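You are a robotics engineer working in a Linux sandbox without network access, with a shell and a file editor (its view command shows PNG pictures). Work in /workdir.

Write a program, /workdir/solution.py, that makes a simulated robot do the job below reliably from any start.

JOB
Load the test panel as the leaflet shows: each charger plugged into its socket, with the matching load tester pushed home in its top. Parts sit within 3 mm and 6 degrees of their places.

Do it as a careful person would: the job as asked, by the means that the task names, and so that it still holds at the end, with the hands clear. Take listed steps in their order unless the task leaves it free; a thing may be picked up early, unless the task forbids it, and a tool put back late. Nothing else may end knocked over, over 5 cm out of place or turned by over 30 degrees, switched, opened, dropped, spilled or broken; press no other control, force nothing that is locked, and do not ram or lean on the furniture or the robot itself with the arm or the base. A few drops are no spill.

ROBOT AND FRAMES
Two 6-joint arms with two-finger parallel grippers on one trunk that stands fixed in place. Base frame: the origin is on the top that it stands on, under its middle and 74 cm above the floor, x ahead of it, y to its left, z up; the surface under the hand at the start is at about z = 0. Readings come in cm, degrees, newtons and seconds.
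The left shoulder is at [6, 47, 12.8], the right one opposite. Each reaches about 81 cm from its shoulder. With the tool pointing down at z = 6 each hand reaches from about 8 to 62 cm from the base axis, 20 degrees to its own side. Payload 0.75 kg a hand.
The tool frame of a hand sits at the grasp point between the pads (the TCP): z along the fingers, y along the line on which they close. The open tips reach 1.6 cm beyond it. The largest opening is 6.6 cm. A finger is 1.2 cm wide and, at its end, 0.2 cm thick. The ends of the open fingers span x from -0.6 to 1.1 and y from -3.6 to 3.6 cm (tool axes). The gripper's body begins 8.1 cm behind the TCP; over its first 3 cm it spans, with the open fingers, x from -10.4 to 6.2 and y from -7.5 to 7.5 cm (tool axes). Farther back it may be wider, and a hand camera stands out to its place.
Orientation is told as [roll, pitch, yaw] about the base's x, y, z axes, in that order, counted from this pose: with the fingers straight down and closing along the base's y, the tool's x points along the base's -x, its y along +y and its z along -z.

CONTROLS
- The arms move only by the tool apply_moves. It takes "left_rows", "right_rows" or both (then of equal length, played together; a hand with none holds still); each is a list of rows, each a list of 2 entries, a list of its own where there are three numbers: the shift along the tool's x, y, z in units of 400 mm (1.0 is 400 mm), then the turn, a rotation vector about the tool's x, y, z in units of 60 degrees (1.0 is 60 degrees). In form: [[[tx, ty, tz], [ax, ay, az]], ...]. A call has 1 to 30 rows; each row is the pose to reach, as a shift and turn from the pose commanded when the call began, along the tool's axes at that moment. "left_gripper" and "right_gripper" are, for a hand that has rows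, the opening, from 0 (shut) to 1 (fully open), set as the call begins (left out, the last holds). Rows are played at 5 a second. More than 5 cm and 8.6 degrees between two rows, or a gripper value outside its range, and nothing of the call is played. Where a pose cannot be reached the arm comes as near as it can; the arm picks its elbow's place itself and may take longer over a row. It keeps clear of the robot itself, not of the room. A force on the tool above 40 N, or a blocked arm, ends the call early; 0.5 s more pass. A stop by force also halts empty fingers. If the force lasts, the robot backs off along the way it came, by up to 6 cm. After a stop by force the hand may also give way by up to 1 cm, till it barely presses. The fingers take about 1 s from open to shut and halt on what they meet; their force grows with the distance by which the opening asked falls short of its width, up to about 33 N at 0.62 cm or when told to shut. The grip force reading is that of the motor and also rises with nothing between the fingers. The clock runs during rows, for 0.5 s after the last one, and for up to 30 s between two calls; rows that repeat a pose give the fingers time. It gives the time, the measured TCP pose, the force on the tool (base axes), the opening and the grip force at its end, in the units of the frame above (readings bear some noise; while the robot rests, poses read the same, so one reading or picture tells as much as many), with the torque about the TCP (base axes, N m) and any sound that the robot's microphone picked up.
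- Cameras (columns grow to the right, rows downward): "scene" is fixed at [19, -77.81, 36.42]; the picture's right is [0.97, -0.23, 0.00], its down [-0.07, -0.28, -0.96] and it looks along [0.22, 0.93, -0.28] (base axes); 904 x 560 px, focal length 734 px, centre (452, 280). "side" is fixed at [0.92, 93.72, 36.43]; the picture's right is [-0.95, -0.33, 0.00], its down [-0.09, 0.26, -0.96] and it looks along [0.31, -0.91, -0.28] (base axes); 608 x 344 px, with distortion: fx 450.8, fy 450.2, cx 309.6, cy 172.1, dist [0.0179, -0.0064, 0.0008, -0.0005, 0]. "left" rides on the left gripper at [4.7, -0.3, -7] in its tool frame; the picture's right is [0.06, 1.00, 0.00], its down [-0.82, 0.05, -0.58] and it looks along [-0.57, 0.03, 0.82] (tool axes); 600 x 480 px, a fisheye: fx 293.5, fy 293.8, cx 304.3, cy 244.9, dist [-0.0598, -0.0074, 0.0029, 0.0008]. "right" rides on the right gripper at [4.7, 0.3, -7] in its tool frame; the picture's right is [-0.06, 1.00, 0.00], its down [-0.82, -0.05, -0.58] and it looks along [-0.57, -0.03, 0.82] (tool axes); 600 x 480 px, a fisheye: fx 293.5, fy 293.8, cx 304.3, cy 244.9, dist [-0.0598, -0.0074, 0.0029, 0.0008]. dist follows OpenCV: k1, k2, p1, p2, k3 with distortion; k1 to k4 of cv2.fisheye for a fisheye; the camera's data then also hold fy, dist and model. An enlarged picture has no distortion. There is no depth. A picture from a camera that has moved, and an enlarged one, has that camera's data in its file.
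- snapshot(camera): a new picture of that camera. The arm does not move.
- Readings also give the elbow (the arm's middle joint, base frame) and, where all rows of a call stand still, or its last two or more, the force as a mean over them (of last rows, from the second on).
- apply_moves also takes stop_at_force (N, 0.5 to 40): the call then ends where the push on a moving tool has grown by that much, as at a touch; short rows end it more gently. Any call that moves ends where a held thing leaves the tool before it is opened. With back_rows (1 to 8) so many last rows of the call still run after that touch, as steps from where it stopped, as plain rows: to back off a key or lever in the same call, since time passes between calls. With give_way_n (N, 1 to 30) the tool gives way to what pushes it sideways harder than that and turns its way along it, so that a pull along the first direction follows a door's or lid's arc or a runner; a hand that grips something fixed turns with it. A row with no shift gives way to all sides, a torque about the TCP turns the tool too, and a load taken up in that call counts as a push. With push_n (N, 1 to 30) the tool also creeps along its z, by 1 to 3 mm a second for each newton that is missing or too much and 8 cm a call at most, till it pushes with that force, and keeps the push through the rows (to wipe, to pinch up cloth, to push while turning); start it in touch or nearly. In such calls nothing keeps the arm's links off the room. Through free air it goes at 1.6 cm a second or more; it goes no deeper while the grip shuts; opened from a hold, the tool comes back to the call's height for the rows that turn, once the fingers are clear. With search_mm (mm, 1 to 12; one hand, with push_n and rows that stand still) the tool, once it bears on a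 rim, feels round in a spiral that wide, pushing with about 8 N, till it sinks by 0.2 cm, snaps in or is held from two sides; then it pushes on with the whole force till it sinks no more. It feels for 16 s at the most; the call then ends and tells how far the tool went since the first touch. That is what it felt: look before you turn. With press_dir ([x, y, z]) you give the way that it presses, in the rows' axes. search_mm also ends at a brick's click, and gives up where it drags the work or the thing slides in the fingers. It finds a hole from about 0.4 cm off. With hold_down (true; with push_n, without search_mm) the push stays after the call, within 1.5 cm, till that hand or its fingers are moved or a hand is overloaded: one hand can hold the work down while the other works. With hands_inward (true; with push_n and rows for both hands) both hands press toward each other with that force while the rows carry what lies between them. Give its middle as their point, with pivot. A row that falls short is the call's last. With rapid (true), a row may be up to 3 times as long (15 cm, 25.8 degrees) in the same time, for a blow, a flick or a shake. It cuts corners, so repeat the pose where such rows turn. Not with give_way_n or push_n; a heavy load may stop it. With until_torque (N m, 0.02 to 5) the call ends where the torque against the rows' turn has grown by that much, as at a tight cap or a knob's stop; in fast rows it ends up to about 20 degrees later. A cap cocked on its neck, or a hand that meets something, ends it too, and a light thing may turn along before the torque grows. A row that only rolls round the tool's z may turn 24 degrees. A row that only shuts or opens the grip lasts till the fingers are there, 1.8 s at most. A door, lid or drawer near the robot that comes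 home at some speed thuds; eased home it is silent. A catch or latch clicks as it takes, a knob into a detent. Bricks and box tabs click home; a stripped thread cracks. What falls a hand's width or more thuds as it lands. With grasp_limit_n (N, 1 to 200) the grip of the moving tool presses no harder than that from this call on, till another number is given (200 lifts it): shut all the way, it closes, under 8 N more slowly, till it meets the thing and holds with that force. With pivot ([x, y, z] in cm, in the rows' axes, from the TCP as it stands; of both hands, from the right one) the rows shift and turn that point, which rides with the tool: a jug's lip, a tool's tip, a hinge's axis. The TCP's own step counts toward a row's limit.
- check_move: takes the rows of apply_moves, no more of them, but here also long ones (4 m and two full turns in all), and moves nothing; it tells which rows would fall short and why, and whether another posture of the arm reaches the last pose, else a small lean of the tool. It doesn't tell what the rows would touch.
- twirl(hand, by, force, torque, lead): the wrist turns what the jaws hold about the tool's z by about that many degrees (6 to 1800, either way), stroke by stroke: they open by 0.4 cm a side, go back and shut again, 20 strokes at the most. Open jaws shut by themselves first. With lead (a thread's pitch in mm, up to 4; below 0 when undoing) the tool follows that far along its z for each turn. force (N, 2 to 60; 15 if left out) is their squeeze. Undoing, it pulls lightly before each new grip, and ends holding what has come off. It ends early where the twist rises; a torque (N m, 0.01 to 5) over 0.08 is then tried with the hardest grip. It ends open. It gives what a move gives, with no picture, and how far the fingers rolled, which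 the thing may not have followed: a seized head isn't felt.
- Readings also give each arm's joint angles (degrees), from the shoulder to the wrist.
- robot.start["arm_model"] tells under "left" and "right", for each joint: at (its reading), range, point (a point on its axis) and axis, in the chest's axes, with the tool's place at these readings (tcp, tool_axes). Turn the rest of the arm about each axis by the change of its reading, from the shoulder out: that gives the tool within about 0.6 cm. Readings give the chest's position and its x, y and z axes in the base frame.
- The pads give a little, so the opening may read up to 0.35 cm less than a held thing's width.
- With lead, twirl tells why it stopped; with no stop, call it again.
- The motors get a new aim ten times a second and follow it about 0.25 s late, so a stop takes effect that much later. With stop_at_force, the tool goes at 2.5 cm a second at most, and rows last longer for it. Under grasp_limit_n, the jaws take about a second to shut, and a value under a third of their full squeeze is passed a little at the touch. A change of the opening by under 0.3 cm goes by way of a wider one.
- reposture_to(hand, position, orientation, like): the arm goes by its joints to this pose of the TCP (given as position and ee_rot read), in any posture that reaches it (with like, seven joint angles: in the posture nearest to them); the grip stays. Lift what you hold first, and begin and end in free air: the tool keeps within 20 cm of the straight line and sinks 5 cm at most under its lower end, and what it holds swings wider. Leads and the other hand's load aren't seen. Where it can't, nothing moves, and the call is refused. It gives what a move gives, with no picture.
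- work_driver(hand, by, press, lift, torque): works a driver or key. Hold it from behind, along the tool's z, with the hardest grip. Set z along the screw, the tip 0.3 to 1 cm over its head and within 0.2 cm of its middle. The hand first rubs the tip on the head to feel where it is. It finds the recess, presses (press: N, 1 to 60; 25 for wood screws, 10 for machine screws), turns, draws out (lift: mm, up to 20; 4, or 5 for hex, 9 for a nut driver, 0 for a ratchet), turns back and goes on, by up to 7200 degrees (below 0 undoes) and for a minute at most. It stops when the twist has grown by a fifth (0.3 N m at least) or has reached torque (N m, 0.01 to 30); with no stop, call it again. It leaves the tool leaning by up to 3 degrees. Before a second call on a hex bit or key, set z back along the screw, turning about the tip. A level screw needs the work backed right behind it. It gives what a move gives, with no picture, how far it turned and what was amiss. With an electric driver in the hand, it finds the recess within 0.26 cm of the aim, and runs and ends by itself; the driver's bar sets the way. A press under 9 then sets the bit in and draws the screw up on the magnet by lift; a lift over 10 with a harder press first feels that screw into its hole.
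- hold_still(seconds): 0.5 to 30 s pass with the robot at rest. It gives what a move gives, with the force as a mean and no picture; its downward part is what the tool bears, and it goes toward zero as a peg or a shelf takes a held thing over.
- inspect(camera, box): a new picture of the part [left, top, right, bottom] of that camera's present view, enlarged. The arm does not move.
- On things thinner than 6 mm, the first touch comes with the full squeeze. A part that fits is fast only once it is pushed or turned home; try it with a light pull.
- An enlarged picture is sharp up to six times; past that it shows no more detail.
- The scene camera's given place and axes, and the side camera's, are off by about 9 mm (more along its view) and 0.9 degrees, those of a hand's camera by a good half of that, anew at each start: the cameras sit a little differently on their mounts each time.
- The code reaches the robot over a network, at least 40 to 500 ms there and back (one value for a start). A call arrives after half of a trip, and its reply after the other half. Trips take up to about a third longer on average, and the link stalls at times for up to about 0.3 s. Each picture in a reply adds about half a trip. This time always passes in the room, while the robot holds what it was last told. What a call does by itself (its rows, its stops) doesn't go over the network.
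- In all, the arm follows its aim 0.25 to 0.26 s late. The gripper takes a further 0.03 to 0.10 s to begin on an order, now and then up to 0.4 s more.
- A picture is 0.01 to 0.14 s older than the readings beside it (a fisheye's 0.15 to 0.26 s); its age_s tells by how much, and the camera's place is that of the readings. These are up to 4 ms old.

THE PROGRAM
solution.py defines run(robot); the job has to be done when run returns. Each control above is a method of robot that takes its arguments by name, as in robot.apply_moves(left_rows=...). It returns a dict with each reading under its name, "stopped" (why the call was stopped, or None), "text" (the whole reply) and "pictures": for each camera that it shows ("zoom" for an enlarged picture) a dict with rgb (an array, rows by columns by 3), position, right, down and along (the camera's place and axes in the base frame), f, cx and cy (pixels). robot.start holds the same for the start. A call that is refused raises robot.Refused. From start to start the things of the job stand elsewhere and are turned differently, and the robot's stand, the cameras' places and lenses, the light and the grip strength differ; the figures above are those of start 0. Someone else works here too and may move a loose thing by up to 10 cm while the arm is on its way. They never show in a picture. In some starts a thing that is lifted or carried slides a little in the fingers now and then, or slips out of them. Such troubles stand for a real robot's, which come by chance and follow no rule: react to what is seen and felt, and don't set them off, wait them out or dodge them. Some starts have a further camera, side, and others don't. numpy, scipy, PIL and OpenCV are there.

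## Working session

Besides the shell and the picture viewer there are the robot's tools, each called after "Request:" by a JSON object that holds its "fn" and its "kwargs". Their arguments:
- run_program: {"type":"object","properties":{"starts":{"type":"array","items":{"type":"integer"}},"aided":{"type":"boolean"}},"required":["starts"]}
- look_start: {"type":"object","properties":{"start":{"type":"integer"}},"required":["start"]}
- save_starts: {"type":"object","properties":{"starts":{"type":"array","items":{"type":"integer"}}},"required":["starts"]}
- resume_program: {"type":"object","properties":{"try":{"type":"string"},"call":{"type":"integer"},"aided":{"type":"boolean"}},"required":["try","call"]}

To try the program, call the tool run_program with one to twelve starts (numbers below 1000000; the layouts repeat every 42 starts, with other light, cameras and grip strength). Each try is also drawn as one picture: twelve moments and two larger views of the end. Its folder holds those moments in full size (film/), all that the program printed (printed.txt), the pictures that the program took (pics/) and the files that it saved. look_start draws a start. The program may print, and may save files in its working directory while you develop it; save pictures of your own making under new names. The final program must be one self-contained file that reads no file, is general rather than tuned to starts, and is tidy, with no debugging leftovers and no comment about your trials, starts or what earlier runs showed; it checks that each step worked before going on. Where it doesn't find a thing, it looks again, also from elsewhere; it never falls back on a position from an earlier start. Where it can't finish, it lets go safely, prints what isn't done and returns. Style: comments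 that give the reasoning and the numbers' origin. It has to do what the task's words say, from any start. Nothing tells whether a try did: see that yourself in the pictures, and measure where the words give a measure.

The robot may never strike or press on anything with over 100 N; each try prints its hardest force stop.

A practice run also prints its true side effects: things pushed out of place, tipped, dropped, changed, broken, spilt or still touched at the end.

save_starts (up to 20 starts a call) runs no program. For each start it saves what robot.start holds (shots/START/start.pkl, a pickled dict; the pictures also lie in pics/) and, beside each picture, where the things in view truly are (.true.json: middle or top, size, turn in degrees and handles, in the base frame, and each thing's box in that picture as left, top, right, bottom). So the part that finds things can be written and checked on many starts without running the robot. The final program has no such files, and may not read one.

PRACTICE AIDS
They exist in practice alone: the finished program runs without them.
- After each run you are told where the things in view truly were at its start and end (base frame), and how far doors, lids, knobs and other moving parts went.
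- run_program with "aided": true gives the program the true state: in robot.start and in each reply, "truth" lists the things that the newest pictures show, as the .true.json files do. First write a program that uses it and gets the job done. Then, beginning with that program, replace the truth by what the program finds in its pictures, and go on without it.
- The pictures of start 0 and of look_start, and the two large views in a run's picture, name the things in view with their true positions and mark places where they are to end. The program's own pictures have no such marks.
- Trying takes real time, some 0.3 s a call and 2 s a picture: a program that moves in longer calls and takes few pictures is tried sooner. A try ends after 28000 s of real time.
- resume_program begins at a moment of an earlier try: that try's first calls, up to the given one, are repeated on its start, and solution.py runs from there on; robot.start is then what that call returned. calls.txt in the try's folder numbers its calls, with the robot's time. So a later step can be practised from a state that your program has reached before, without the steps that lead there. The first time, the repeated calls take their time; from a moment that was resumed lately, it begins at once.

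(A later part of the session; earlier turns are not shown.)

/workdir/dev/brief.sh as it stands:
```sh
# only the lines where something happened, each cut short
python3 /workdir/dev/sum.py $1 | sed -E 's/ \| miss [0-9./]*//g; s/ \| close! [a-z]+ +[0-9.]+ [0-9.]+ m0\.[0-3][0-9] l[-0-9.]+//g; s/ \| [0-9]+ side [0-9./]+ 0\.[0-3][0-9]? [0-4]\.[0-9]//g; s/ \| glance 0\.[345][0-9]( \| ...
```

```bash
cd /workdir; awk '{$1="";$2="";print}' runs/042_start303/calls.txt | sort | uniq -c; sh dev/brief.sh 044 300 60; ls runs/042_start303/pics | head -20; ls runs/042_start303/pics | wc -l; awk '{printf "%s:%s%s ", $1,$2,substr($4,1,1)}' runs/042_start303/calls.txt | fold -w 220 | sed -n 1,40p
```

```text
    367   s apply_moves
      4   s hold_still
    102   s inspect
     46   s snapshot
== 044_start286
59 gre c L rest c3.5 w4.4 48>48u | 64 stop: row 2 (row 2: the arm would meet the robot's body; short by 0.4 cm and 0.0 degrees) | 66 !left arm was stopped: row 2 (row 2: the arm would meet the robot's body; short by 0.4 cm and 0.0 degrees)
70 gre c L rest c5.2 w4.4 31>30u | 85 side 0.43/0.70 0.1 6.5
147 whi c L seat c4.8 w4.4 42>48u | 2nd
198 bla c R seat c2.6 w4.4 72>18t | the held thing left the tool| 209 !right arm was stopped: stopped in row 2 (right hand): the held thing left the tool
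463 red t R seat c0.7 w2.2 0>0t | 4:S -0.06 4s | 491 The panel is loaded. | 491 cpu 67 panel [28.54 -4.45 -0.64]
== 044_start303
406 red t R seat c0.6 w2.2 0>0t | 4:S -0.07 4s | 434 The panel is loaded. | 434 cpu 62 panel [18.51 -3.93 -0.48]
000_left.json
000_left.png
000_right.json
000_right.png
000_scene.json
000_scene.png
000_side.json
000_side.png
006_left.json
006_left.png
008_left.json
008_left.png
011_left.json
011_left.png
014_left.json
014_left.png
016_left.json
016_left.png
020_left.json
020_left.png
304
1:2.1a 2:3.2a 3:5.0a 4:8.3a 5:8.7s 6:12.9a 7:13.3s 8:17.1a 9:17.5s 10:22.9a 11:23.2s 12:27.6a 13:27.9s 14:33.9a 15:34.3s 16:39.3a 17:42.5a 18:43.0s 19:46.4a 20:46.8s 21:52.5a 22:52.9s 23:57.4a 24:57.8s 25:63.9a 26:64.2s 
27:68.1a 28:68.6s 29:72.0a 30:72.4s 31:78.2a 32:82.9a 33:83.3s 34:86.5a 35:87.0s 36:90.1a 37:90.5s 38:93.5a 39:93.8s 40:96.8a 41:97.2s 42:100.2a 43:100.6s 44:104.3a 45:104.7s 46:109.7a 47:110.0s 48:114.7a 49:117.4a 50:11
7.8s 51:123.9a 52:124.2s 53:131.7a 54:132.1i 55:148.4a 56:148.8i 57:154.0a 58:154.3i 59:157.8a 60:164.8a 61:166.9a 62:167.3i 63:169.1a 64:170.4a 65:171.8a 66:172.8a 67:175.1a 68:177.6a 69:184.7a 70:187.5a 71:188.0i 72:18
8.8s 73:191.1a 74:192.2a 75:193.5a 76:194.8a 77:196.2a 78:197.9a 79:200.6a 80:204.5a 81:204.9i 82:208.6a 83:209.0i 84:210.7a 85:216.9a 86:217.3i 87:219.4a 88:220.9a 89:222.3a 90:223.6a 91:225.8a 92:228.3a 93:233.3a 94:23
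3.7i 95:240.5a 96:240.9s 97:241.5i 98:245.5a 99:246.6s 100:248.5a 101:249.6a 102:250.7a 103:255.9a 104:258.3a 105:260.8a 106:261.2i 107:267.8a 108:271.6a 109:271.9i 110:276.4a 111:276.8i 112:280.7a 113:282.0a 114:288.0a 
115:288.3i 116:290.4a 117:291.6a 118:293.1a 119:294.5a 120:295.9a 121:298.1a 122:300.8a 123:302.2a 124:307.7a 125:308.1i 126:308.8s 127:311.0a 128:312.2a 129:313.5a 130:314.6a 131:319.3a 132:321.0a 133:323.5a 134:323.9i 
135:328.9a 136:331.8a 137:332.2i 138:336.3a 139:336.7i 140:338.5a 141:341.8a 142:342.2i 143:343.9a 144:345.3a 145:346.6a 146:347.9a 147:349.7a 148:352.1a 149:358.5a 150:358.9i 151:359.5s 152:361.3a 153:362.5a 154:363.6a 
155:367.8a 156:369.5a 157:372.3a 158:372.7i 159:377.7a 160:378.1i 161:382.6a 162:383.1i 163:386.3a 164:389.4a 165:389.8i 166:391.6a 167:392.9a 168:394.2a 169:395.4a 170:397.0a 171:399.2a 172:404.7a 173:405.1i 174:405.8s 
175:407.6a 176:408.9a 177:410.0a 178:411.5a 179:414.2a 180:419.1a 181:423.4a 182:423.9i 183:428.6a 184:429.1i 185:431.2a 186:434.7a 187:435.1i 188:436.8a 189:438.1a 190:439.5a 191:440.6a 192:442.4a 193:444.6a 194:450.9a 
195:451.3i 196:457.2h 197:459.5a 198:459.9i 199:466.2h 200:468.3a 201:468.7i 202:476.7a 203:477.1s 204:477.7i 205:483.7a 206:490.0a 207:490.5i 208:491.2s 209:492.9a 210:494.2a 211:495.2a 212:497.0a 213:499.4a 214:506.8a 
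215:508.4a 216:508.8i 217:514.3a 218:514.7i 219:516.4a 220:519.9a 221:520.3i 222:522.1a 223:523.5a 224:524.9a 225:526.3a 226:528.0a 227:530.2a 228:536.2a 229:536.7i 230:542.8h 231:545.1a 232:545.5i 233:552.0h 234:554.2a 
235:554.6i 236:562.6a 237:563.0s 238:563.6i 239:569.6a 240:576.1a 241:576.4i 242:577.2s 243:578.9a 244:580.2a 245:581.4a 246:583.5a 247:586.0a 248:593.4a 249:595.3a 250:595.7i 251:601.2a 252:601.7i 253:603.3a 254:610.3a 
255:611.8a 256:612.2i 257:614.0a 258:615.5a 259:616.8a 260:618.1a 261:619.8a 262:622.1a 263:628.7a 264:629.1i 265:629.8s 266:631.5a 267:632.6a 268:633.6a 269:638.3a 270:638.8i 271:646.5a 272:646.9s 273:647.5i 274:652.2a 
275:655.9a 276:658.0a 277:660.4a 278:663.0a 279:666.1a 280:666.6i 281:670.9a 282:671.3i 283:673.9a 284:678.1a 285:679.4a 286:680.7a 287:683.1a 288:685.4a 289:687.4a 290:687.8i 291:694.4a 292:698.5a 293:698.9i 294:703.5a 
295:703.9i 296:705.9a 297:712.1a 298:712.5i 299:714.2a 300:715.5a 301:716.8a 302:718.1a 303:719.8a 304:722.1a 305:728.5a 306:728.9i 307:735.1a 308:735.5s 309:736.1i 310:739.4a 311:740.6s 312:742.3a 313:743.4a 314:744.9a 
315:749.3a 316:751.0a 317:753.6a 318:754.0i 319:758.9a 320:759.3i 321:763.2a 322:763.6i 323:767.0a 324:770.7a 325:771.1i 326:772.7a 327:773.8a 328:775.1a 329:776.4a 330:777.5a 331:779.2a 332:781.5a 333:786.5a 334:786.9i 
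335:787.5s 336:789.4a 337:790.7a 338:791.8a 339:793.5a 340:796.2a 341:799.6a 342:800.0i 343:805.3a 344:805.7i 345:807.5a 346:814.5a 347:814.9i 348:816.7a 349:818.2a 350:819.5a 351:820.9a 352:822.5a 353:824.8a 354:831.2a 
355:831.6i 356:832.2s 357:833.9a 358:835.1a 359:836.3a 360:840.3a 361:842.0a 362:844.5a 363:844.9i 364:849.4a 365:852.1a 366:852.5i 367:856.6a 368:857.1i 369:859.2a 370:863.1a 371:863.5i 372:865.1a 373:866.4a 374:867.8a 
375:868.9a 376:870.6a 377:872.9a 378:879.9a 379:880.3i 380:881.0s 381:882.7a 382:883.8a 383:885.5a 384:886.5a 385:890.9a 386:892.8a 387:895.5a 388:895.9i 389:900.3a 390:900.7i 391:904.6a 392:905.0i 393:906.7a 394:910.5a 
395:910.8i 396:912.4a 397:913.8a 398:915.2a 399:916.3a 400:918.0a 401:920.3a 402:924.2a 403:924.6i 404:925.3s 405:927.0a 406:928.5a 407:929.6a 408:930.9a 409:932.4a 410:936.1a 411:937.7a 412:940.4a 413:940.8i 414:945.3a 
415:945.7i 416:949.6a 417:950.0i 418:951.9a 419:954.6a 420:955.0i 421:956.7a 422:958.2a 423:959.5a 424:960.6a 425:962.4a 426:964.6a 427:971.3a 428:971.8i 429:972.4s 430:974.1a 431:975.4a 432:976.5a 433:980.6a 434:982.5a 
435:985.0a 436:985.4i 437:990.6a 438:991.0i 439:995.2a 440:995.6i 441:997.5a 442:1002.7a 443:1003.0i 444:1004.5a 445:1006.1a 446:1007.4a 447:1008.6a 448:1010.3a 449:1012.6a 450:1019.4a 451:1019.8i 452:1020.5s 453:1022.2a
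 454:1023.3a 455:1024.9a 456:1026.0a 457:1027.2a 458:1030.7a 459:1032.2a 460:1034.9a 461:1035.3i 462:1041.0a 463:1041.3i 464:1045.7a 465:1046.1i 466:1047.8a 467:1052.3a 468:1052.7i 469:1054.2a 470:1055.6a 471:1056.9a 472
:1058.2a 473:1059.9a 474:1062.2a 475:1068.9a 476:1069.3i 477:1070.1s 478:1071.8a 479:1073.1a 480:1074.3a 481:1080.1a 482:1081.7a 483:1084.2a 484:1084.6i 485:1089.0a 486:1089.4i 487:1093.4a 488:1093.8i 489:1095.7a 490:109
8.6a 491:1098.9i 492:1100.6a 493:1101.9a 494:1103.2a 495:1104.3a 496:1106.0a 497:1108.3a 498:1115.1a 499:1115.4i 500:1116.1s 501:1122.6a 502:1123.0i 503:1123.6s 504:1125.2a 505:1126.2a 506:1127.4a 507:1128.5a 508:1134.9a
 509:1136.5a 510:1139.0a 511:1139.4i 512:1142.7a 513:1143.1i 514:1143.8i 515:1144.5i 516:1145.1i 517:1145.7i 518:1146.4i 519:1150.3a 
```

```bash
cd /workdir; cat dev/trace.py; cat dev/mkres.py; cat dev/mont.py; cat src/80_planning.py
```

```text
# ---- development tracing
import builtins, os, pickle, sys, time
sys.path.insert(0, '/workdir/dev')
from harness import Tape
cv2.setNumThreads(1)
np.set_printoptions(precision=2, suppress=True, linewidth=170)
_S = {}
def print(*a):
    builtins.print(f"[{_S['robot'].n} t={_S['job'].arms[0].senses['time_s']:.0f}]", *a, file=_S['log'], flush=True)
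def _wrap(cls, name):
    def deco(after):
        old = getattr(cls, name)
        def new(*a, **k): return after(old, *a, **k)
        setattr(cls, name, new)
    return deco
def _true(p, frame):
    tr = [t for e in _S['robot'].seen[-4:] for t in (e[2].get('truth') or [] if isinstance(e[2], dict) else [])]
    mid = apply(frame, -p.model.stem / 2 * Z); tr = [np.array(t['centre']) for t in tr[::-1] if t.get('name', '').startswith(p.model.colour) and 'centre' in t]
    return '' if not tr else f"TRUE {(min(tr, key=lambda t: round(norm(t - mid) / 2)) - mid)}"
_fits = []
_fit = fit
def fit(*a, **k):
    r = _fit(*a, **k); _fits.append(r); del _fits[:-60]
    if len(_fits) == 2: _S['first'] = r.support
    return r
_sil = silhouette
def silhouette(*a):
    r = _S['sil'] = _sil(*a); return r
@_wrap(Scout, 'find_parts')
def _(old, s, w):
    r = old(s, w); print('parts', r, round(s.calibration.misfit), [f"{p.model.colour[:3]}{p.place.round(1)}" for p in s.bench.parts if p.socket is None and (p.model.kind == 'charger' or abs(p.place[2] - 4.2) > .4)]); return r
@_wrap(Scout, 'look_closely')
def _(old, s, p):
    n = _S['robot'].n; r = old(s, p); print(' close', p, r.frame[:3, 3], 'z', r.frame[:3, 2], 'moved', np.array(misfit(r.frame, p.frame)), f'merit {r.merit:.2f} lead {r.lead:.1f} from {n}'); return r
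@_wrap(Scout, 'glance')
def _(old, s, a, p):
    r = old(s, a, p); f = _fits[-1]; print(' glance', f'sup {f.support:.2f} n {f.count} cover', _S['sil'], f.frame[:3, 3] - p.place, f'{apart(f.frame, p.frame)[1]:.1f}', 'NONE' if r is None else ''); return r
@_wrap(Planner, 'plan')
def _(old, s, p, seat):
    c, d = old(s, p, seat)
    if c: print('PLAN', p, c.arm.hand, 'seat' if d else 'rest', c.goal[:3, 3].round(1), f'cost {c.cost:.1f} w {c.width:.1f} tilt {angle_between(c.tool(0)[:3, 2], -Z):.0f}>{angle_between(c.tool(-1)[:3, 2], -Z):.0f} cam {"under" if c.tool(-1)[2, 0] < 0 else "top"} skew {c.sites[0].variant(c.index)}')
    return c, d
@_wrap(Handler, 'pick')
def _(old, s, p, c):
    old(s, p, c); print(' picked gap', c.arm.gap, 'off', c.arm.hold[:3, 3] - inverse(c.grasp)[:3, 3])
@_wrap(Handler, 'see_load')
def _(old, s, a):
    h = a.hold; _fits.clear(); n = _S['robot'].n; r = old(s, a); f = min(_fits, key=lambda f: sum(apart(f.frame, a.load))); d = to_twist(shift(*-PAD) @ a.hold @ inverse(h) @ shift(*PAD))
    print(' load', f'sup {_S['first']:.2f}/{f.support:.2f} n {f.count}', d[:3], d[3:].round(1), '' if _S['robot'].n == n + 1 else f'SIDE from {n}', _true(a.part, a.load)); return r
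@_wrap(Handler, 'push')
def _(old, s, a, force, rows=10, **o):
    seat = _S['job'].seat_in_work
    def off(): T = a.load if a.part else a.tool @ shift(*FINGERTIP + 2.5 * Z) @ pose(HAND_DOWN); G = min(seat @ HALF_TURNS, key=lambda g: apart(g, T)[1]); return np.r_[T[:3, 3] - G[:3, 3]], Rotation.from_matrix(T[:3, :3] @ G[:3, :3].T).as_rotvec(degrees=True).round(1)
    b = off(); t = a.senses['time_s']; old(s, a, force, rows, **o); r = a.snapped
    print(' PUSH', force, o.get('search_mm', 'plain' if a.part else 'thumb'), 'SNAP' if r else 'no', 'from', *b, 'to', *off(), f"{a.senses['time_s'] - t:.0f}s"); return r
@_wrap(Arm, 'slide')
def _(old, a, target, tolerance=np.inf, **o):
    n = _S['robot'].n; r = old(a, target, tolerance, **o); k = _S['robot'].n - n
    if r > 0.45 and tolerance < 1 or k > 2: print(f'  slide miss {r:.2f} after {k}', a.tool[:3, 3] - target[:3, 3], a.reading('force'))
    return r
@_wrap(Arm, 'play')
def _(old, a, aims, **o):
    r = old(a, aims, **o)
    if r and 'sank and' not in r: print('  stop:', r[:150])
    if a.senses['text'].count('heard') and 'push_n' not in o: print('  heard', a.senses.get('heard'))
    return r
def run(robot):
    _S['log'] = open('log.txt', 'w'); robot = _S['robot'] = robot if isinstance(robot, Tape) else Tape(robot)
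    job = _S['job'] = Job(robot)
    try:
        job.work(); job.finish()
    except Exception:
        import traceback; print(traceback.format_exc())
    print('cpu', round(time.process_time()), 'panel', job.bench.calibration.values[-3:])
# mkres.py SOURCE UPTO : present code, with the state rebuilt by replaying the source's tape through the source's own code
import sys,glob
src,upto=sys.argv[1:3]; stop=sys.argv[3] if len(sys.argv)>3 else '10**9'
s=''.join(open(f).read() for f in sorted(glob.glob('/workdir/src/*.py')))+open('/workdir/dev/trace.py').read()
s+=f'''
class _Done(BaseException): pass
class _Tape(Tape):
    def __getattr__(s,name):
        call=Tape.__getattr__(s,name)
        def c(**kw):
            if s.n=={upto} and not _S.get('live'): _S['live']=True; raise _Done()
            if s.n>={stop}: raise _Done()
            return call(**kw)
        return c
def run(robot):
    old=dict(__name__='old'); exec(open('/workdir/runs/{src}/solution.py').read(),old)
    old['_S']['log']=open('/dev/null','w'); robot=old['_S']['robot']=_S['robot']=_Tape(robot,'{src}',{upto}); job=old['_S']['job']=_S['job']=old['Job'](robot)
    try: job.work()
    except _Done: pass
    seen=set()
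    def convert(o):
        if id(o) in seen: return
        seen.add(id(o))
        if isinstance(o,(list,tuple)): [convert(x) for x in o]
        elif isinstance(o,dict): [convert(x) for x in list(o.values())+list(o)]
        elif type(o).__module__=='old' and type(o).__name__ in globals():
            o.__class__=globals()[type(o).__name__]; convert(o.__dict__)
    convert(job); convert(old['MODELS']); MODELS.update(old['MODELS']); job.planner.grasps={{m:usual_grasps(m) for m in MODELS.values()}}
    for p in job.bench.parts: p.__dict__.setdefault('pushes',0)
    _S['log']=open('log.txt','w')
    try:
        {sys.argv[4] if len(sys.argv)>4 else 'pass'}
        job.work(); job.finish()
    except _Done: pass
    except Exception:
        import traceback; print(traceback.format_exc())
'''
open('/workdir/solution.py','w').write(s)
import sys
from PIL import Image, ImageDraw
def mont(ims,out,cols=3,labels=None,scale=1):
    ims=[Image.fromarray(i) if not hasattr(i,'save') else i for i in ims]
    if scale!=1: ims=[i.resize((int(i.width*scale),int(i.height*scale)),Image.LANCZOS) for i in ims]
    w=max(i.width for i in ims);h=max(i.height for i in ims)
    W=Image.new('RGB',(w*min(cols,len(ims)),h*((len(ims)+cols-1)//cols)))
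    for k,i in enumerate(ims):
        W.paste(i,((k%cols)*w,(k//cols)*h))
        ImageDraw.Draw(W).text(((k%cols)*w+3,(k//cols)*h+3),str(labels[k] if labels else k),fill=(255,255,0))
    W.save(out)
if __name__=='__main__':
    mont([Image.open(f).convert('RGB') for f in sys.argv[4:]],sys.argv[1],int(sys.argv[2]),[f.split('/')[-1] for f in sys.argv[4:]],float(sys.argv[3]))


# ---------------------------------------------------------------- choosing grasps
# Choices are weighed by costs: 1 is a slight drawback, and 4 is as bad as handling the part once more.

PAD = np.array([0.3, 0, 0.7])  # the middle of the pads in the tool's frame
FINGERTIP = np.array([0.35, 0, 1.65])
HALF_TURNS = spin(Z, [0, 180])  # a part looks and fits the same either way round
LEAST_ROOM = 0.85  # leaves the fingers 0.25 cm and the rest of the hand 0.85 cm
LIFT, BACK_OFF = 4.0, 5.0


def misfit(frame, seat):
    """The distance and the angle between a part and its seat, whichever way round it is."""
    distances, angles = apart(frame, seat @ HALF_TURNS)
    return distances[0], angles.min()


def backed_off(tools, distance=BACK_OFF):
    """Fingers come and go half way between their own direction and the vertical."""
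    return moved(tools, distance * unit(Z - tools[..., :3, 2]))


class Grasps:
    """Ways to grip a part: the tool's poses in the part's frame, widths gripped, openings before, and costs."""

    def __init__(self, rows, least_reserve=1.0, least_room=LEAST_ROOM):
        self.frames, self.widths, self.openings, self.costs = map(np.array, zip(*rows))
        self.least_reserve, self.least_room = least_reserve, least_room


def grasp_row(model, closing, coming, pad, shallow, play, cost):
    """The fingers come from one direction and close along another, with the pads short of a point in the body."""
    width = 2 * model.half @ np.abs(closing)
    return pose(axes_from(-coming, closing), pad) @ shift(*-PAD - shallow * Z), width, width + play, cost


def usual_grasps(model):
    """Across the width or the thickness, from the top end or tilted from it.

    The pads go a little above the body's middle; other spots, and shallower holds that keep the tips
    off the bench, cost something.
    """
    spots = ((0.5, 0, 0), (0.5, 0.35, 0.15), (0.5, 0.7, 0.8), (1.3, 0.2, 0.5))
    return Grasps(grasp_row(model, closing, turn(closing * tilt) @ Z, height * Z, shallow, 1.2, cost)
                  for closing in (X, -X, Y, -Y) for tilt in range(-126, 127, 6) for height, shallow, cost in spots)


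def cramped_grasps(part):
    """For a part that lies against something: steep, shallow, with little play, near its ends or end to end.

    If that has failed before, the fingers may brush what is round it; the arm is soft enough for that.
    """
    model, up, rows = part.model, part.frame[2, :3], []
    depths = (0.9, 0.3) if model.kind == "charger" else (0.3, -0.1)  # of the pads' middle under the part's top
    for closing in np.concatenate([np.eye(3), -np.eye(3)]):
        steep = unit(up - closing * (closing @ up))
        for tilt in (0, -15, 15, -30, 30) if abs(closing @ up) < 0.75 else ():
            coming = turn(closing * tilt) @ steep
            for height, depth in itertools.product((0, -0.9, 0.9, -1.7, 1.7), depths):
                to_surface = np.min((model.half - height * Z * np.sign(coming)) / np.maximum(np.abs(coming), 1e-6))
                # End to end, a fingertip just fits between a charger's pins.
                if not closing[2] or (model.kind == "charger" and height == tilt == 0 and depth < 0.5):
                    rows += [grasp_row(model, closing, coming, height * Z, max(to_surface - depth, 0), play,
                                       4.5 - depth - 2 * play + abs(height) / 2) for play in (1.2, 0.6)]
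    return Grasps(rows, least_room=LEAST_ROOM - 0.25 * min(part.failures, 3))


class Site:
    """What each grasp costs an arm at one spot, where it has a choice between a few variants of each.

    The joints' reserve is rated at once. The room round the hand is dear to work out, so that is added
    only for grasps that are in the running.
    """

    def __init__(self, arm, grasps, tools, solids, extra=0.0):
        self.arm, self.grasps, self.tools, self.solids = arm, grasps, tools, solids
        self.costs, self.checked = np.full(tools.shape[:2], np.inf), np.zeros(tools.shape[1], bool)
        sensible = (tools[..., 2, 2] < -0.15) & (np.abs(tools[..., 2, 1]) < 0.8)  # the fingers point downward
        some = tools[sensible]
        reserve = arm.reserve(arm.chain.solve(np.array([some, moved(some, LIFT * Z), backed_off(some)]))).min(0)
        self.costs[sensible] = np.where(reserve > grasps.least_reserve, 12 / (np.maximum(reserve, 0) + 4), np.inf)
        self.costs += extra

    def check(self, indices):
        indices = indices[~self.checked[indices]]
        self.checked[indices] = True
        for opening in np.unique(self.grasps.openings[indices]):
            chosen = indices[self.grasps.openings[indices] == opening]
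            variants, columns = np.nonzero(np.isfinite(self.costs[:, chosen]))
            tools = self.tools[variants, chosen[columns]]
            if len(tools):
                postures = self.arm.chain.solve(np.concatenate([tools, backed_off(tools)]))
                room = self.arm.room(postures, self.solids, opening, limit=2.2).reshape(2, -1).min(0)
                foot_room = self.arm.foot_room(postures, opening).reshape(2, -1).min(0)
                tightness = 1.5 * np.maximum(2 - room, 0) ** 2 + 3 * np.maximum(self.arm.wariness - foot_room, 0)
                self.costs[variants, chosen[columns]] += np.where(room > self.grasps.least_room, tightness, np.inf)

    def variant(self, index):
        return np.argmin(self.costs[:, index])


class Carry:
    """The cheapest grasp that serves an arm at all the given sites."""

    def __init__(self, *sites):
        self.sites, self.arm, self.grasps = sites, sites[0].arm, sites[0].grasps
        self.index, self.cost = None, self.totals().min()  # only a lower bound so far

    def totals(self):
        return self.grasps.costs + sum(site.costs.min(0) for site in self.sites)

    def settle(self):
        while True:
            totals = self.totals()
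            order = np.argsort(totals)[:25]
            self.index, self.cost = order[0], totals[order[0]]
            if np.isinf(self.cost) or all(site.checked[self.index] for site in self.sites):
                return self
            for site in self.sites:
                site.check(order[np.isfinite(self.totals()[order])])

    @property
    def grasp(self):
        return self.grasps.frames[self.index]

    @property
    def width(self):
        return self.grasps.widths[self.index]

    @property
    def opening(self):
        return self.grasps.openings[self.index]

    def tool(self, site):
        """The tool's pose at the first site (0) or the last (-1)."""
        return self.sites[site].tools[self.sites[site].variant(self.index), self.index]

    @property
    def goal(self):
        """Where the part ends."""
        return self.tool(-1) @ inverse(self.grasp)


def cheapest(carries):
    best = min(carries, key=lambda carry: carry.cost).settle()
    return min([best] + [carry.settle() for carry in carries if carry.cost < best.cost], key=lambda carry: carry.cost)


class Planner:
    """Works out which hand takes a part, how, and whether it has to lay it down on the way."""

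    REGRIP = 4.0

    def __init__(self, arms, bench):
        self.arms, self.bench = arms, bench
        self.grasps = {model: usual_grasps(model) for model in MODELS.values()}
        self.failed = []  # the arm and tool pose of each carry that went wrong; ones like them cost more

    def pick_site(self, arm, part, grasps=None):
        """Beside something tall the hand may be out of square; the part turns square as the fingers shut."""
        skews = spin(X, [0, -8, 8, -15, 15])
        if grasps:
            skews = np.concatenate(spin(Z, [0, -15, 15])[:, None] @ skews)
        grasps = grasps or self.grasps[part.model]
        tools = part.frame @ grasps.frames @ (shift(*PAD) @ skews @ shift(*-PAD))[:, None]
        extra = apart(skews, pose())[1][:, None] / 5
        for failed_arm, failed_tool in self.failed:
            distance, angle = apart(tools, failed_tool)
            extra = extra + (failed_arm is arm) * (distance < 2.5) * np.maximum(2 - angle / 20, 0)
        return Site(arm, grasps, tools, self.bench.solids([part]), extra)

    def rest_site(self, arm, part, frame, grasps=None):
        grasps = grasps or self.grasps[part.model]
        return Site(arm, grasps, (frame @ HALF_TURNS)[:, None] @ grasps.frames, self.bench.solids([part]))

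    def seat_site(self, arm, part, seat, grasps=None):
        """A slanted hand bends under its push, most of all where it slants across the arm's own plane."""
        site = self.rest_site(arm, part, seat, grasps)
        fingers, across = site.tools[..., :3, 2], unit(np.cross(seat[:3, 3] - arm.chain.shoulder, Z))
        site.costs += (angle_between(fingers, -Z) / 32) ** 2 + 2 * (fingers @ across) ** 2
        return site

    def rests(self, part, lean=0):
        """Poses in which the part can be laid down, leaving out those in which it has lain before.

        They are on free bench that both arms reach, on a free socket, or for a tester on a charger's free top.
        Raised places let the hand come nearly level, so that it can stand the part up from there.
        """
        panel, solids = self.bench.calibration.panel(), self.bench.solids([part])
        spots = level_grid((10, -20), (46, 40), 0, 2).reshape(-1, 3)
        local = apply(inverse(panel), spots)
        off_cable = (local[:, 0] < 0) | (local[:, 1] > 8)  # the panel's cable runs back and to the right
        spots = spots[off_cable & (least_clearance(spots[:, None] + Z, solids, 6) > 5.5)]
        places = []
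        for spot in sorted(spots, key=lambda spot: abs(spot[1]) + 0.3 * spot[0]):
            if len(places) < 4 and all(norm(spot - other) > 7 for other in places):
                places.append(spot)
        if not lean:
            taken = [other.place for other in self.bench.parts if other is not part]
            tops = apply(panel, SOCKETS + 2 * SEAT_HEIGHT["charger"] * Z * (part.model.kind == "tester"))
            places += [top for top in tops if all(norm(top - other) > 6 or other[2] < top[2] - 1 for other in taken)]
        sides = [spin(axis, 90 - lean) for axis in (Y, X)]
        frames = [moved(spin(Z, yaw) @ side, place - apply(side, part.model.points)[:, 2].min() * Z)
                  for place in places for yaw in range(0, 360, 45) for side in sides]
        return [frame for frame in frames if all(np.greater(misfit(frame, old), (3, 30)).any() for old in part.rests)]

    def direct(self, part, seat):
        return cheapest([Carry(self.pick_site(arm, part), self.seat_site(arm, part, seat)) for arm in self.arms])

    def by_way_of_rest(self, part, seat, firsts, limit=np.inf):
        """The first leg of the cheapest way with a rest, if that costs less than the limit.

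        `firsts` are the sites where the part can be had. Rests are tried in the order of their lower bounds.
        """
        seats = [self.seat_site(arm, part, seat) for arm in self.arms]
        options = []
        for frame in self.rests(part):
            there = [Carry(site, self.rest_site(site.arm, part, frame, site.grasps)) for site in firsts]
            if min(carry.cost for carry in there) < limit:
                onward = [Carry(self.rest_site(site.arm, part, frame), site) for site in seats]
                options.append((sum(min(carry.cost for carry in leg) for leg in (there, onward)), there, onward))
        best, feasible = None, 0
        for bound, there, onward in sorted(options, key=lambda option: option[0]):
            if bound >= limit or feasible == 8:
                break
            first = cheapest(there)
            cost = first.cost + (cheapest(onward).cost if first.cost < limit else 0)
            feasible += np.isfinite(cost)
            if cost < limit:
                best, limit = first, cost
        return best

    def held(self, arm):
        """The grasp that an arm has now. It is never quite the one planned, so it gets looser limits."""
        return Grasps([(inverse(arm.hold), arm.gap, arm.gap + 1.2, 0)], -2.0, LEAST_ROOM - 0.2)

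    def aim(self, arm, frame):
        """The tool's pose that brings the held part to a pose, one way round or the other."""
        carry = Carry(self.rest_site(arm, arm.part, frame, self.held(arm))).settle()
        if np.isinf(carry.cost):
            raise Setback(f"the {arm.part} has slid too far in the fingers")
        return carry.tool(0)

    def way_out(self, arm, seat):
        """Where to lay down a held part that cannot be seated as it is held.

        If the hand cannot lay it flat, it sets it down aslant, as low as it can, and the part tips flat from there.
        """
        here = Site(arm, self.held(arm), arm.tool[None, None], [])
        here.costs[:], here.checked[:] = 0, True
        carry = self.by_way_of_rest(arm.part, seat, [here])
        for lean in (15, 30, 45, 60, 90):
            if carry is not None and np.isfinite(carry.cost):
                break
            carry = cheapest([Carry(self.rest_site(arm, arm.part, frame, here.grasps))
                              for frame in self.rests(arm.part, lean)])
        return carry.goal

    def plan(self, part, seat):
        """The next carry for a part on its way to its seat, and whether it ends there."""
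        direct, regrip = self.direct(part, seat), self.REGRIP * (1 + len(part.rests))
        if direct.cost > regrip + 3:  # two carries cost at least 3 between them
            picks = [Carry(self.pick_site(arm, part)).settle() for arm in self.arms]
            if min(carry.cost for carry in picks) > 4:
                picks += [Carry(self.pick_site(arm, part, cramped_grasps(part))).settle() for arm in self.arms]
            picks = [carry.sites[0] for carry in picks if np.isfinite(carry.cost)]
            first = picks and self.by_way_of_rest(part, seat, picks, direct.cost - regrip)
            if first:
                return first, False
        return (direct, True) if np.isfinite(direct.cost) else (None, False)
```

```bash
cd /workdir; cat src/70_looking.py; ls runs/042_start303/pics/*.png | sed 's/.*\///' | tr '\n' ' '
```

```text
# ---------------------------------------------------------------- looking round

def direction(azimuth, elevation):
    return turn(azimuth * Z) @ turn(-elevation * Y) @ X


class Scout:
    """Takes the hand cameras to good places and keeps the bench's model up to date."""

    def __init__(self, arms, bench):
        self.arms, self.bench, self.calibration = arms, bench, bench.calibration
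        self.pictures = []  # the wide views of the survey
        self.calibrated = False

    def go_to_see(self, target, way, distance, arms=None, **wishes):
        """Bring the better placed camera to where it sees the target. Returns that arm, if there is one."""
        options = []
        for arm in arms or self.arms:
            posture, miss = arm.vantage(target, way, distance, **wishes)
            if posture is not None:
                options.append((miss + norm(target - arm.chain.shoulder) / 30, arm.hand, arm, posture))
        if not options:
            return None
        _, _, arm, posture = min(options)
        if arm.other.part is None:
            arm.other.park()
        arm.travel(posture, rest=3)  # the rest lets the arm and the late picture come to a stand
        return arm

    def sight_panel(self, picture):
        """Fit the panel in a picture and calibrate by it. Tells whether that was possible."""
        calibration, pivot = self.calibration, pose(place=picture.tool[:3, 3])
        expected = calibration.panel()
        view = picture.among(self.bench.solids(), expected[:3, 3], 18)
        view.blockers = [solid for solid in view.blockers if solid.clearance(apply(expected, [-Z]))[0] > 0]
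        found = Fit(expected)
        if calibration.knows_panel:
            found = fit([view], PanelModel(), expected, pivot, [1, 1, 1, 2, 2, 2], [0.8, 0.4, 0.2, 0.1])
        if found.support < 0.72 and self.bench.floor == Bench.UNSEEN:
            spread = [3, 3, 3, 5, 5, 5]
            rough = max((fit([picture], PanelModel(False), guess, pivot, spread, [1.5, 1, 0.5])
                         for guess in guess_panel(picture)), key=lambda result: result.support * result.count)
            found = fit([picture], PanelModel(), rough.frame, pivot, spread, [0.4, 0.2, 0.1])
        if found.support < 0.65 or found.count < (120 if calibration.knows_panel else 380):
            return False
        if not calibration.knows_panel:
            calibration.values[-3:] = *found.frame[:2, 3], heading(found.frame[:3, 0])
            calibration.knows_panel = True
        learnt = picture.arm.learn(picture, found, pivot)
        picture.arm.place(picture)
        return learnt

    def wide_view(self, target, way, distance, arms=None, **wishes):
        """Add a view to the survey. Tells whether it also served to calibrate the arm."""
        arm = self.go_to_see(target, way, distance, arms, **wishes)
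        if arm is None:
            return False
        self.pictures.append(arm.look())
        return self.sight_panel(self.pictures[-1])

    def calibrate(self):
        """Find the panel and learn from it how each arm and camera is off."""
        for arm in self.arms:
            if not arm.find_mount(arm.picture(arm.robot.start["pictures"][arm.hand])):
                arm.grip(OPEN)
                arm.find_mount(arm.look())
            arm.slide(arm.chain.forward(arm.raised(arm.joints, max(34 - arm.tool[2, 3], 1))), pace=3.0)
        for arm in self.arms:
            for x, y in ((27, 0), (30, 18), (18, 8), (42, 5), (30, -15)):
                if not self.calibration.knows_panel:
                    self.wide_view(np.array([x, y * arm.side, 5]), direction(90 * arm.side, 65), 42, [arm])
            if not self.calibration.knows_panel:
                continue
            # Views from differing sides and with the wrist rolled far both ways tell the joints' offsets apart.
            views = ((90, 55, 0), (140, 50, 100), (60, 60, -80), (110, 80, -130), (170, 50, 30),
                     (100, 45, 130), (70, 70, 60), (130, 65, -40))
            good = 0
            for azimuth, elevation, roll in views:
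                if good < 5:
                    good += self.wide_view(self.calibration.panel()[:3, 3], direction(azimuth * arm.side, elevation),
                                           38, [arm], roll=roll)
            if good < 3:
                raise Setback(f"the {arm.hand} camera does not make out the panel")
        if not self.calibration.knows_panel:
            raise Setback("the panel is not to be seen")
        self.balance()
        self.calibrated = True

    def sweep(self, slant, thorough):
        """Wide views of the bench from above, if need be into its corners, and of the panel from the sides."""
        spots = [(14, -25), (42, -25), (46, 0), (48, 22), (46, 46), (28, 50), (18, 32), (12, 12)]
        if thorough:
            spots += [(-4, 20), (-4, -20), (28, -50), (55, -40)]
        for x, y in spots:
            self.wide_view(np.array([x, y, 0.0]), direction(60 * slant + 4 * y, 88 - 12 * slant), 42)
        for y, azimuth in ((20, 170), (0, 90), (-22, -160), (-26, -50)):
            self.wide_view(apply(self.calibration.panel(), (4, y, 0)), direction(azimuth + 25 * slant, 58), 34)

    def balance(self):
        """Scale each camera's colours so that the panel's top has its usual blue-grey."""
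        points = apply(self.calibration.panel(), np.outer(np.arange(-11, 12), Y))
        for arm in self.arms:
            own = [picture for picture in self.pictures if picture.arm is arm]
            colours = [colours[seen] for colours, seen in (lay_on(picture, points) for picture in own)]
            if own:
                arm.gain = arm.gain * PANEL_COLOUR / np.median(np.concatenate(colours), 0)
            for picture in own:
                arm.place(picture)

    def find_furniture(self):
        """Put the leaflet, the tray and the rack into the bench's model. Tells whether all were clear."""
        bench, solids, clear = self.bench, self.bench.robot + [self.bench.panel_solid()], True
        bench.furniture.update({name: solid.at(self.calibration.panel()) for name, solid in FIXTURES.items()})
        for model in FURNITURE:
            found = find_furniture(self.pictures, model, solids)
            clear &= found.support > 0.5  # clutter bears out about a third of a wrong outline
            if found.support > 0.5 or model.name not in bench.furniture:
                bench.furniture[model.name] = model.solid.at(found.frame)
                if model.name == "leaflet":
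                    bench.leaflet = found.frame
            solids.append(bench.furniture[model.name])
        return clear

    def find_parts(self, wanted):
        """Find the loose parts anew; `wanted` lists their models. Tells whether all were found."""
        bench, doubts = self.bench, []
        bench.parts = [part for part in bench.parts if part.socket is not None]
        sights = [Sight(picture, bench) for picture in self.pictures]
        models = list(dict.fromkeys(wanted))

        def missing(model):
            return wanted.count(model) - sum(part.model is model and part.socket is None for part in bench.parts)

        def is_new(found, model):
            return all(norm(part.place - found.frame[:3, 3]) > model.half[0] for part in bench.parts)
        for model, places in zip(models, likely_places(sights, bench, [model.colour for model in models])):
            for place in places:
                if missing(model) > 0:
                    found = locate(sights, model, place)
                    if found.sure() and is_new(found, model):
                        bench.parts.append(Part(model, found.frame))
                    else:
                        doubts.append((found.merit, len(doubts), Part(model, found.frame)))
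        for merit, _, part in sorted(doubts, reverse=True):
            if merit > 0.2 and missing(part.model) > 0:
                found = self.look_closely(part)
                if found.merit > 0.45 and is_new(found, part.model):
                    bench.parts.append(Part(part.model, found.frame))
        return not any(missing(model) > 0 for model in wanted)

    def look_closely(self, part):
        """Take enlarged views of a part from several sides till its pose is beyond doubt."""
        nearest = min(self.arms, key=lambda arm: norm(arm.chain.shoulder - part.place))
        azimuth = heading(nearest.chain.shoulder - part.place)
        sights, found = [], Find(part.frame)
        for swing, elevation in ((50, 55), (-50, 55), (180, 75), (110, 50), (-110, 50)):
            arm = self.go_to_see(part.place, direction(azimuth + swing, elevation), 24, without=[part])
            if arm is not None:
                sights.append(Sight(arm.look(part.place, 15), self.bench, without=[part]))
            if arm is not None and len(sights) > 1:
                found = locate(sights, part.model, part.place, part.frame)
                if found.merit < 0.25 or found.sure():
                    break
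        return found

    def glance(self, arm, part):
        """The part's pose by one picture from where the arm is, or None if it is not there."""
        sight = Sight(arm.look(part.place, 12), self.bench, without=[part])
        # One picture tells little about depth and tilt, so those stay much as they were.
        found = fit([sight.picture.among(sight.solids, part.place, 6)], part.model, part.frame, shift(*part.place),
                    [0.4, 0.4, 0.06, 0.7, 0.7, 2], [0.7, 0.45, 0.25, 0.15])
        painted, whole = silhouette([sight], part.model, found.frame, part.place)
        if found.support < (0.3 if painted > 0.45 * whole - 1 else 0.62):
            return None
        return found.frame if found.support > 0.5 else part.frame

    def see_from_the_side(self, holder):
        """The free hand's picture, if it can get one, of what the other holds, from about the line of the grip."""
        place, across = holder.load[:3, 3], holder.tool[:3, 1]
        across = across * np.sign(across @ (holder.other.chain.shoulder - place))
        arm = self.go_to_see(place, direction(heading(across), 25), 24, [holder.other], without=[holder.part])
        if arm is None:
            return []
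        self.sight_panel(arm.look())
        picture = arm.look(place, 14).among(self.bench.solids([holder.part]), place, 6)
        arm.park()
        return [picture]

    def read_leaflet(self):
        """For each socket, the models of the charger and of the tester that belong there."""
        plan = self.bench.leaflet @ PlanModel.ON_LEAFLET
        for azimuth, elevation in ((180, 45), (215, 45), (150, 55), (180, 70)):
            arm = self.go_to_see(plan[:3, 3], self.bench.leaflet[:3, :3] @ direction(azimuth, elevation), 27)
            layout = arm and read_plan(arm.look(plan[:3, 3], 22), plan)
            if layout:
                return layout
        raise Setback("the leaflet cannot be read")
000_left.png 000_right.png 000_scene.png 000_side.png 006_left.png 008_left.png 011_left.png 014_left.png 016_left.png 020_left.png 024_right.png 027_right.png 030_right.png 032_right.png 036_right.png 038_right.png 041_right.png 045_left.png 048_left.png 051_left.png 053_left.png 056_left.png 058_left.png 061_left.png 063_left.png 068_right.png 071_right.png 074_zoom.png 077_zoom.png 079_zoom.png 085_zoom.png 096_zoom.png 097_right.png 107_zoom.png 110_zoom.png 113_zoom.png 123_zoom.png 125_left.png 126_zoom.png 128_right.png 137_zoom.png 140_zoom.png 143_zoom.png 147_zoom.png 159_zoom.png 160_right.png 168_zoom.png 172_zoom.png 174_zoom.png 177_zoom.png 186_zoom.png 187_left.png 195_zoom.png 197_zoom.png 199_zoom.png 203_zoom.png 211_zoom.png 212_left.png 221_zoom.png 223_zoom.png 227_zoom.png 235_zoom.png 239_zoom.png 242_zoom.png 244_left.png 245_zoom.png 249_zoom.png 250_right.png 258_zoom.png 261_zoom.png 264_zoom.png 272_zoom.png 276_zoom.png 279_zoom.png 281_left.png 282_zoom.png 286_zoom.png 287_right.png 295_zoom.png 297_zoom.png 302_zoom.png 310_zoom.png 311_right.png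 316_zoom.png 319_left.png 320_zoom.png 327_zoom.png 329_zoom.png 338_zoom.png 341_zoom.png 343_zoom.png 346_zoom.png 355_zoom.png 357_right.png 358_zoom.png 360_left.png 367_zoom.png 370_zoom.png 372_zoom.png 375_zoom.png 384_zoom.png 385_left.png 393_zoom.png 395_zoom.png 398_zoom.png 406_zoom.png 407_left.png 415_zoom.png 418_zoom.png 420_zoom.png 423_zoom.png 431_zoom.png 432_right.png 441_zoom.png 443_zoom.png 445_zoom.png 448_zoom.png 456_zoom.png 457_right.png 467_zoom.png 469_zoom.png 471_zoom.png 474_zoom.png 482_zoom.png 483_right.png 490_zoom.png 493_zoom.png 495_zoom.png 498_zoom.png 506_zoom.png 507_right.png 516_zoom.png 518_zoom.png 521_zoom.png 524_zoom.png 532_zoom.png 533_right.png 540_zoom.png 542_zoom.png 544_zoom.png 547_zoom.png 556_zoom.png 557_right.png 559_zoom.png 560_right.png 568_zoom.png 570_zoom.png 571_zoom.png 572_zoom.png 573_zoom.png 574_zoom.png 575_zoom.png 
```

```bash
cd /workdir; P=runs/042_start303/pics; python3 dev/mont.py /tmp/m303.png 4 0.55 $P/235_zoom.png $P/245_zoom.png $P/272_zoom.png $P/282_zoom.png $P/295_zoom.png $P/297_zoom.png $P/302_zoom.png $P/310_zoom.png $P/316_zoom.png $P/320_zoom.png $P/327_zoom.png $P/338_zoom.png
```

```text
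(no output)
```

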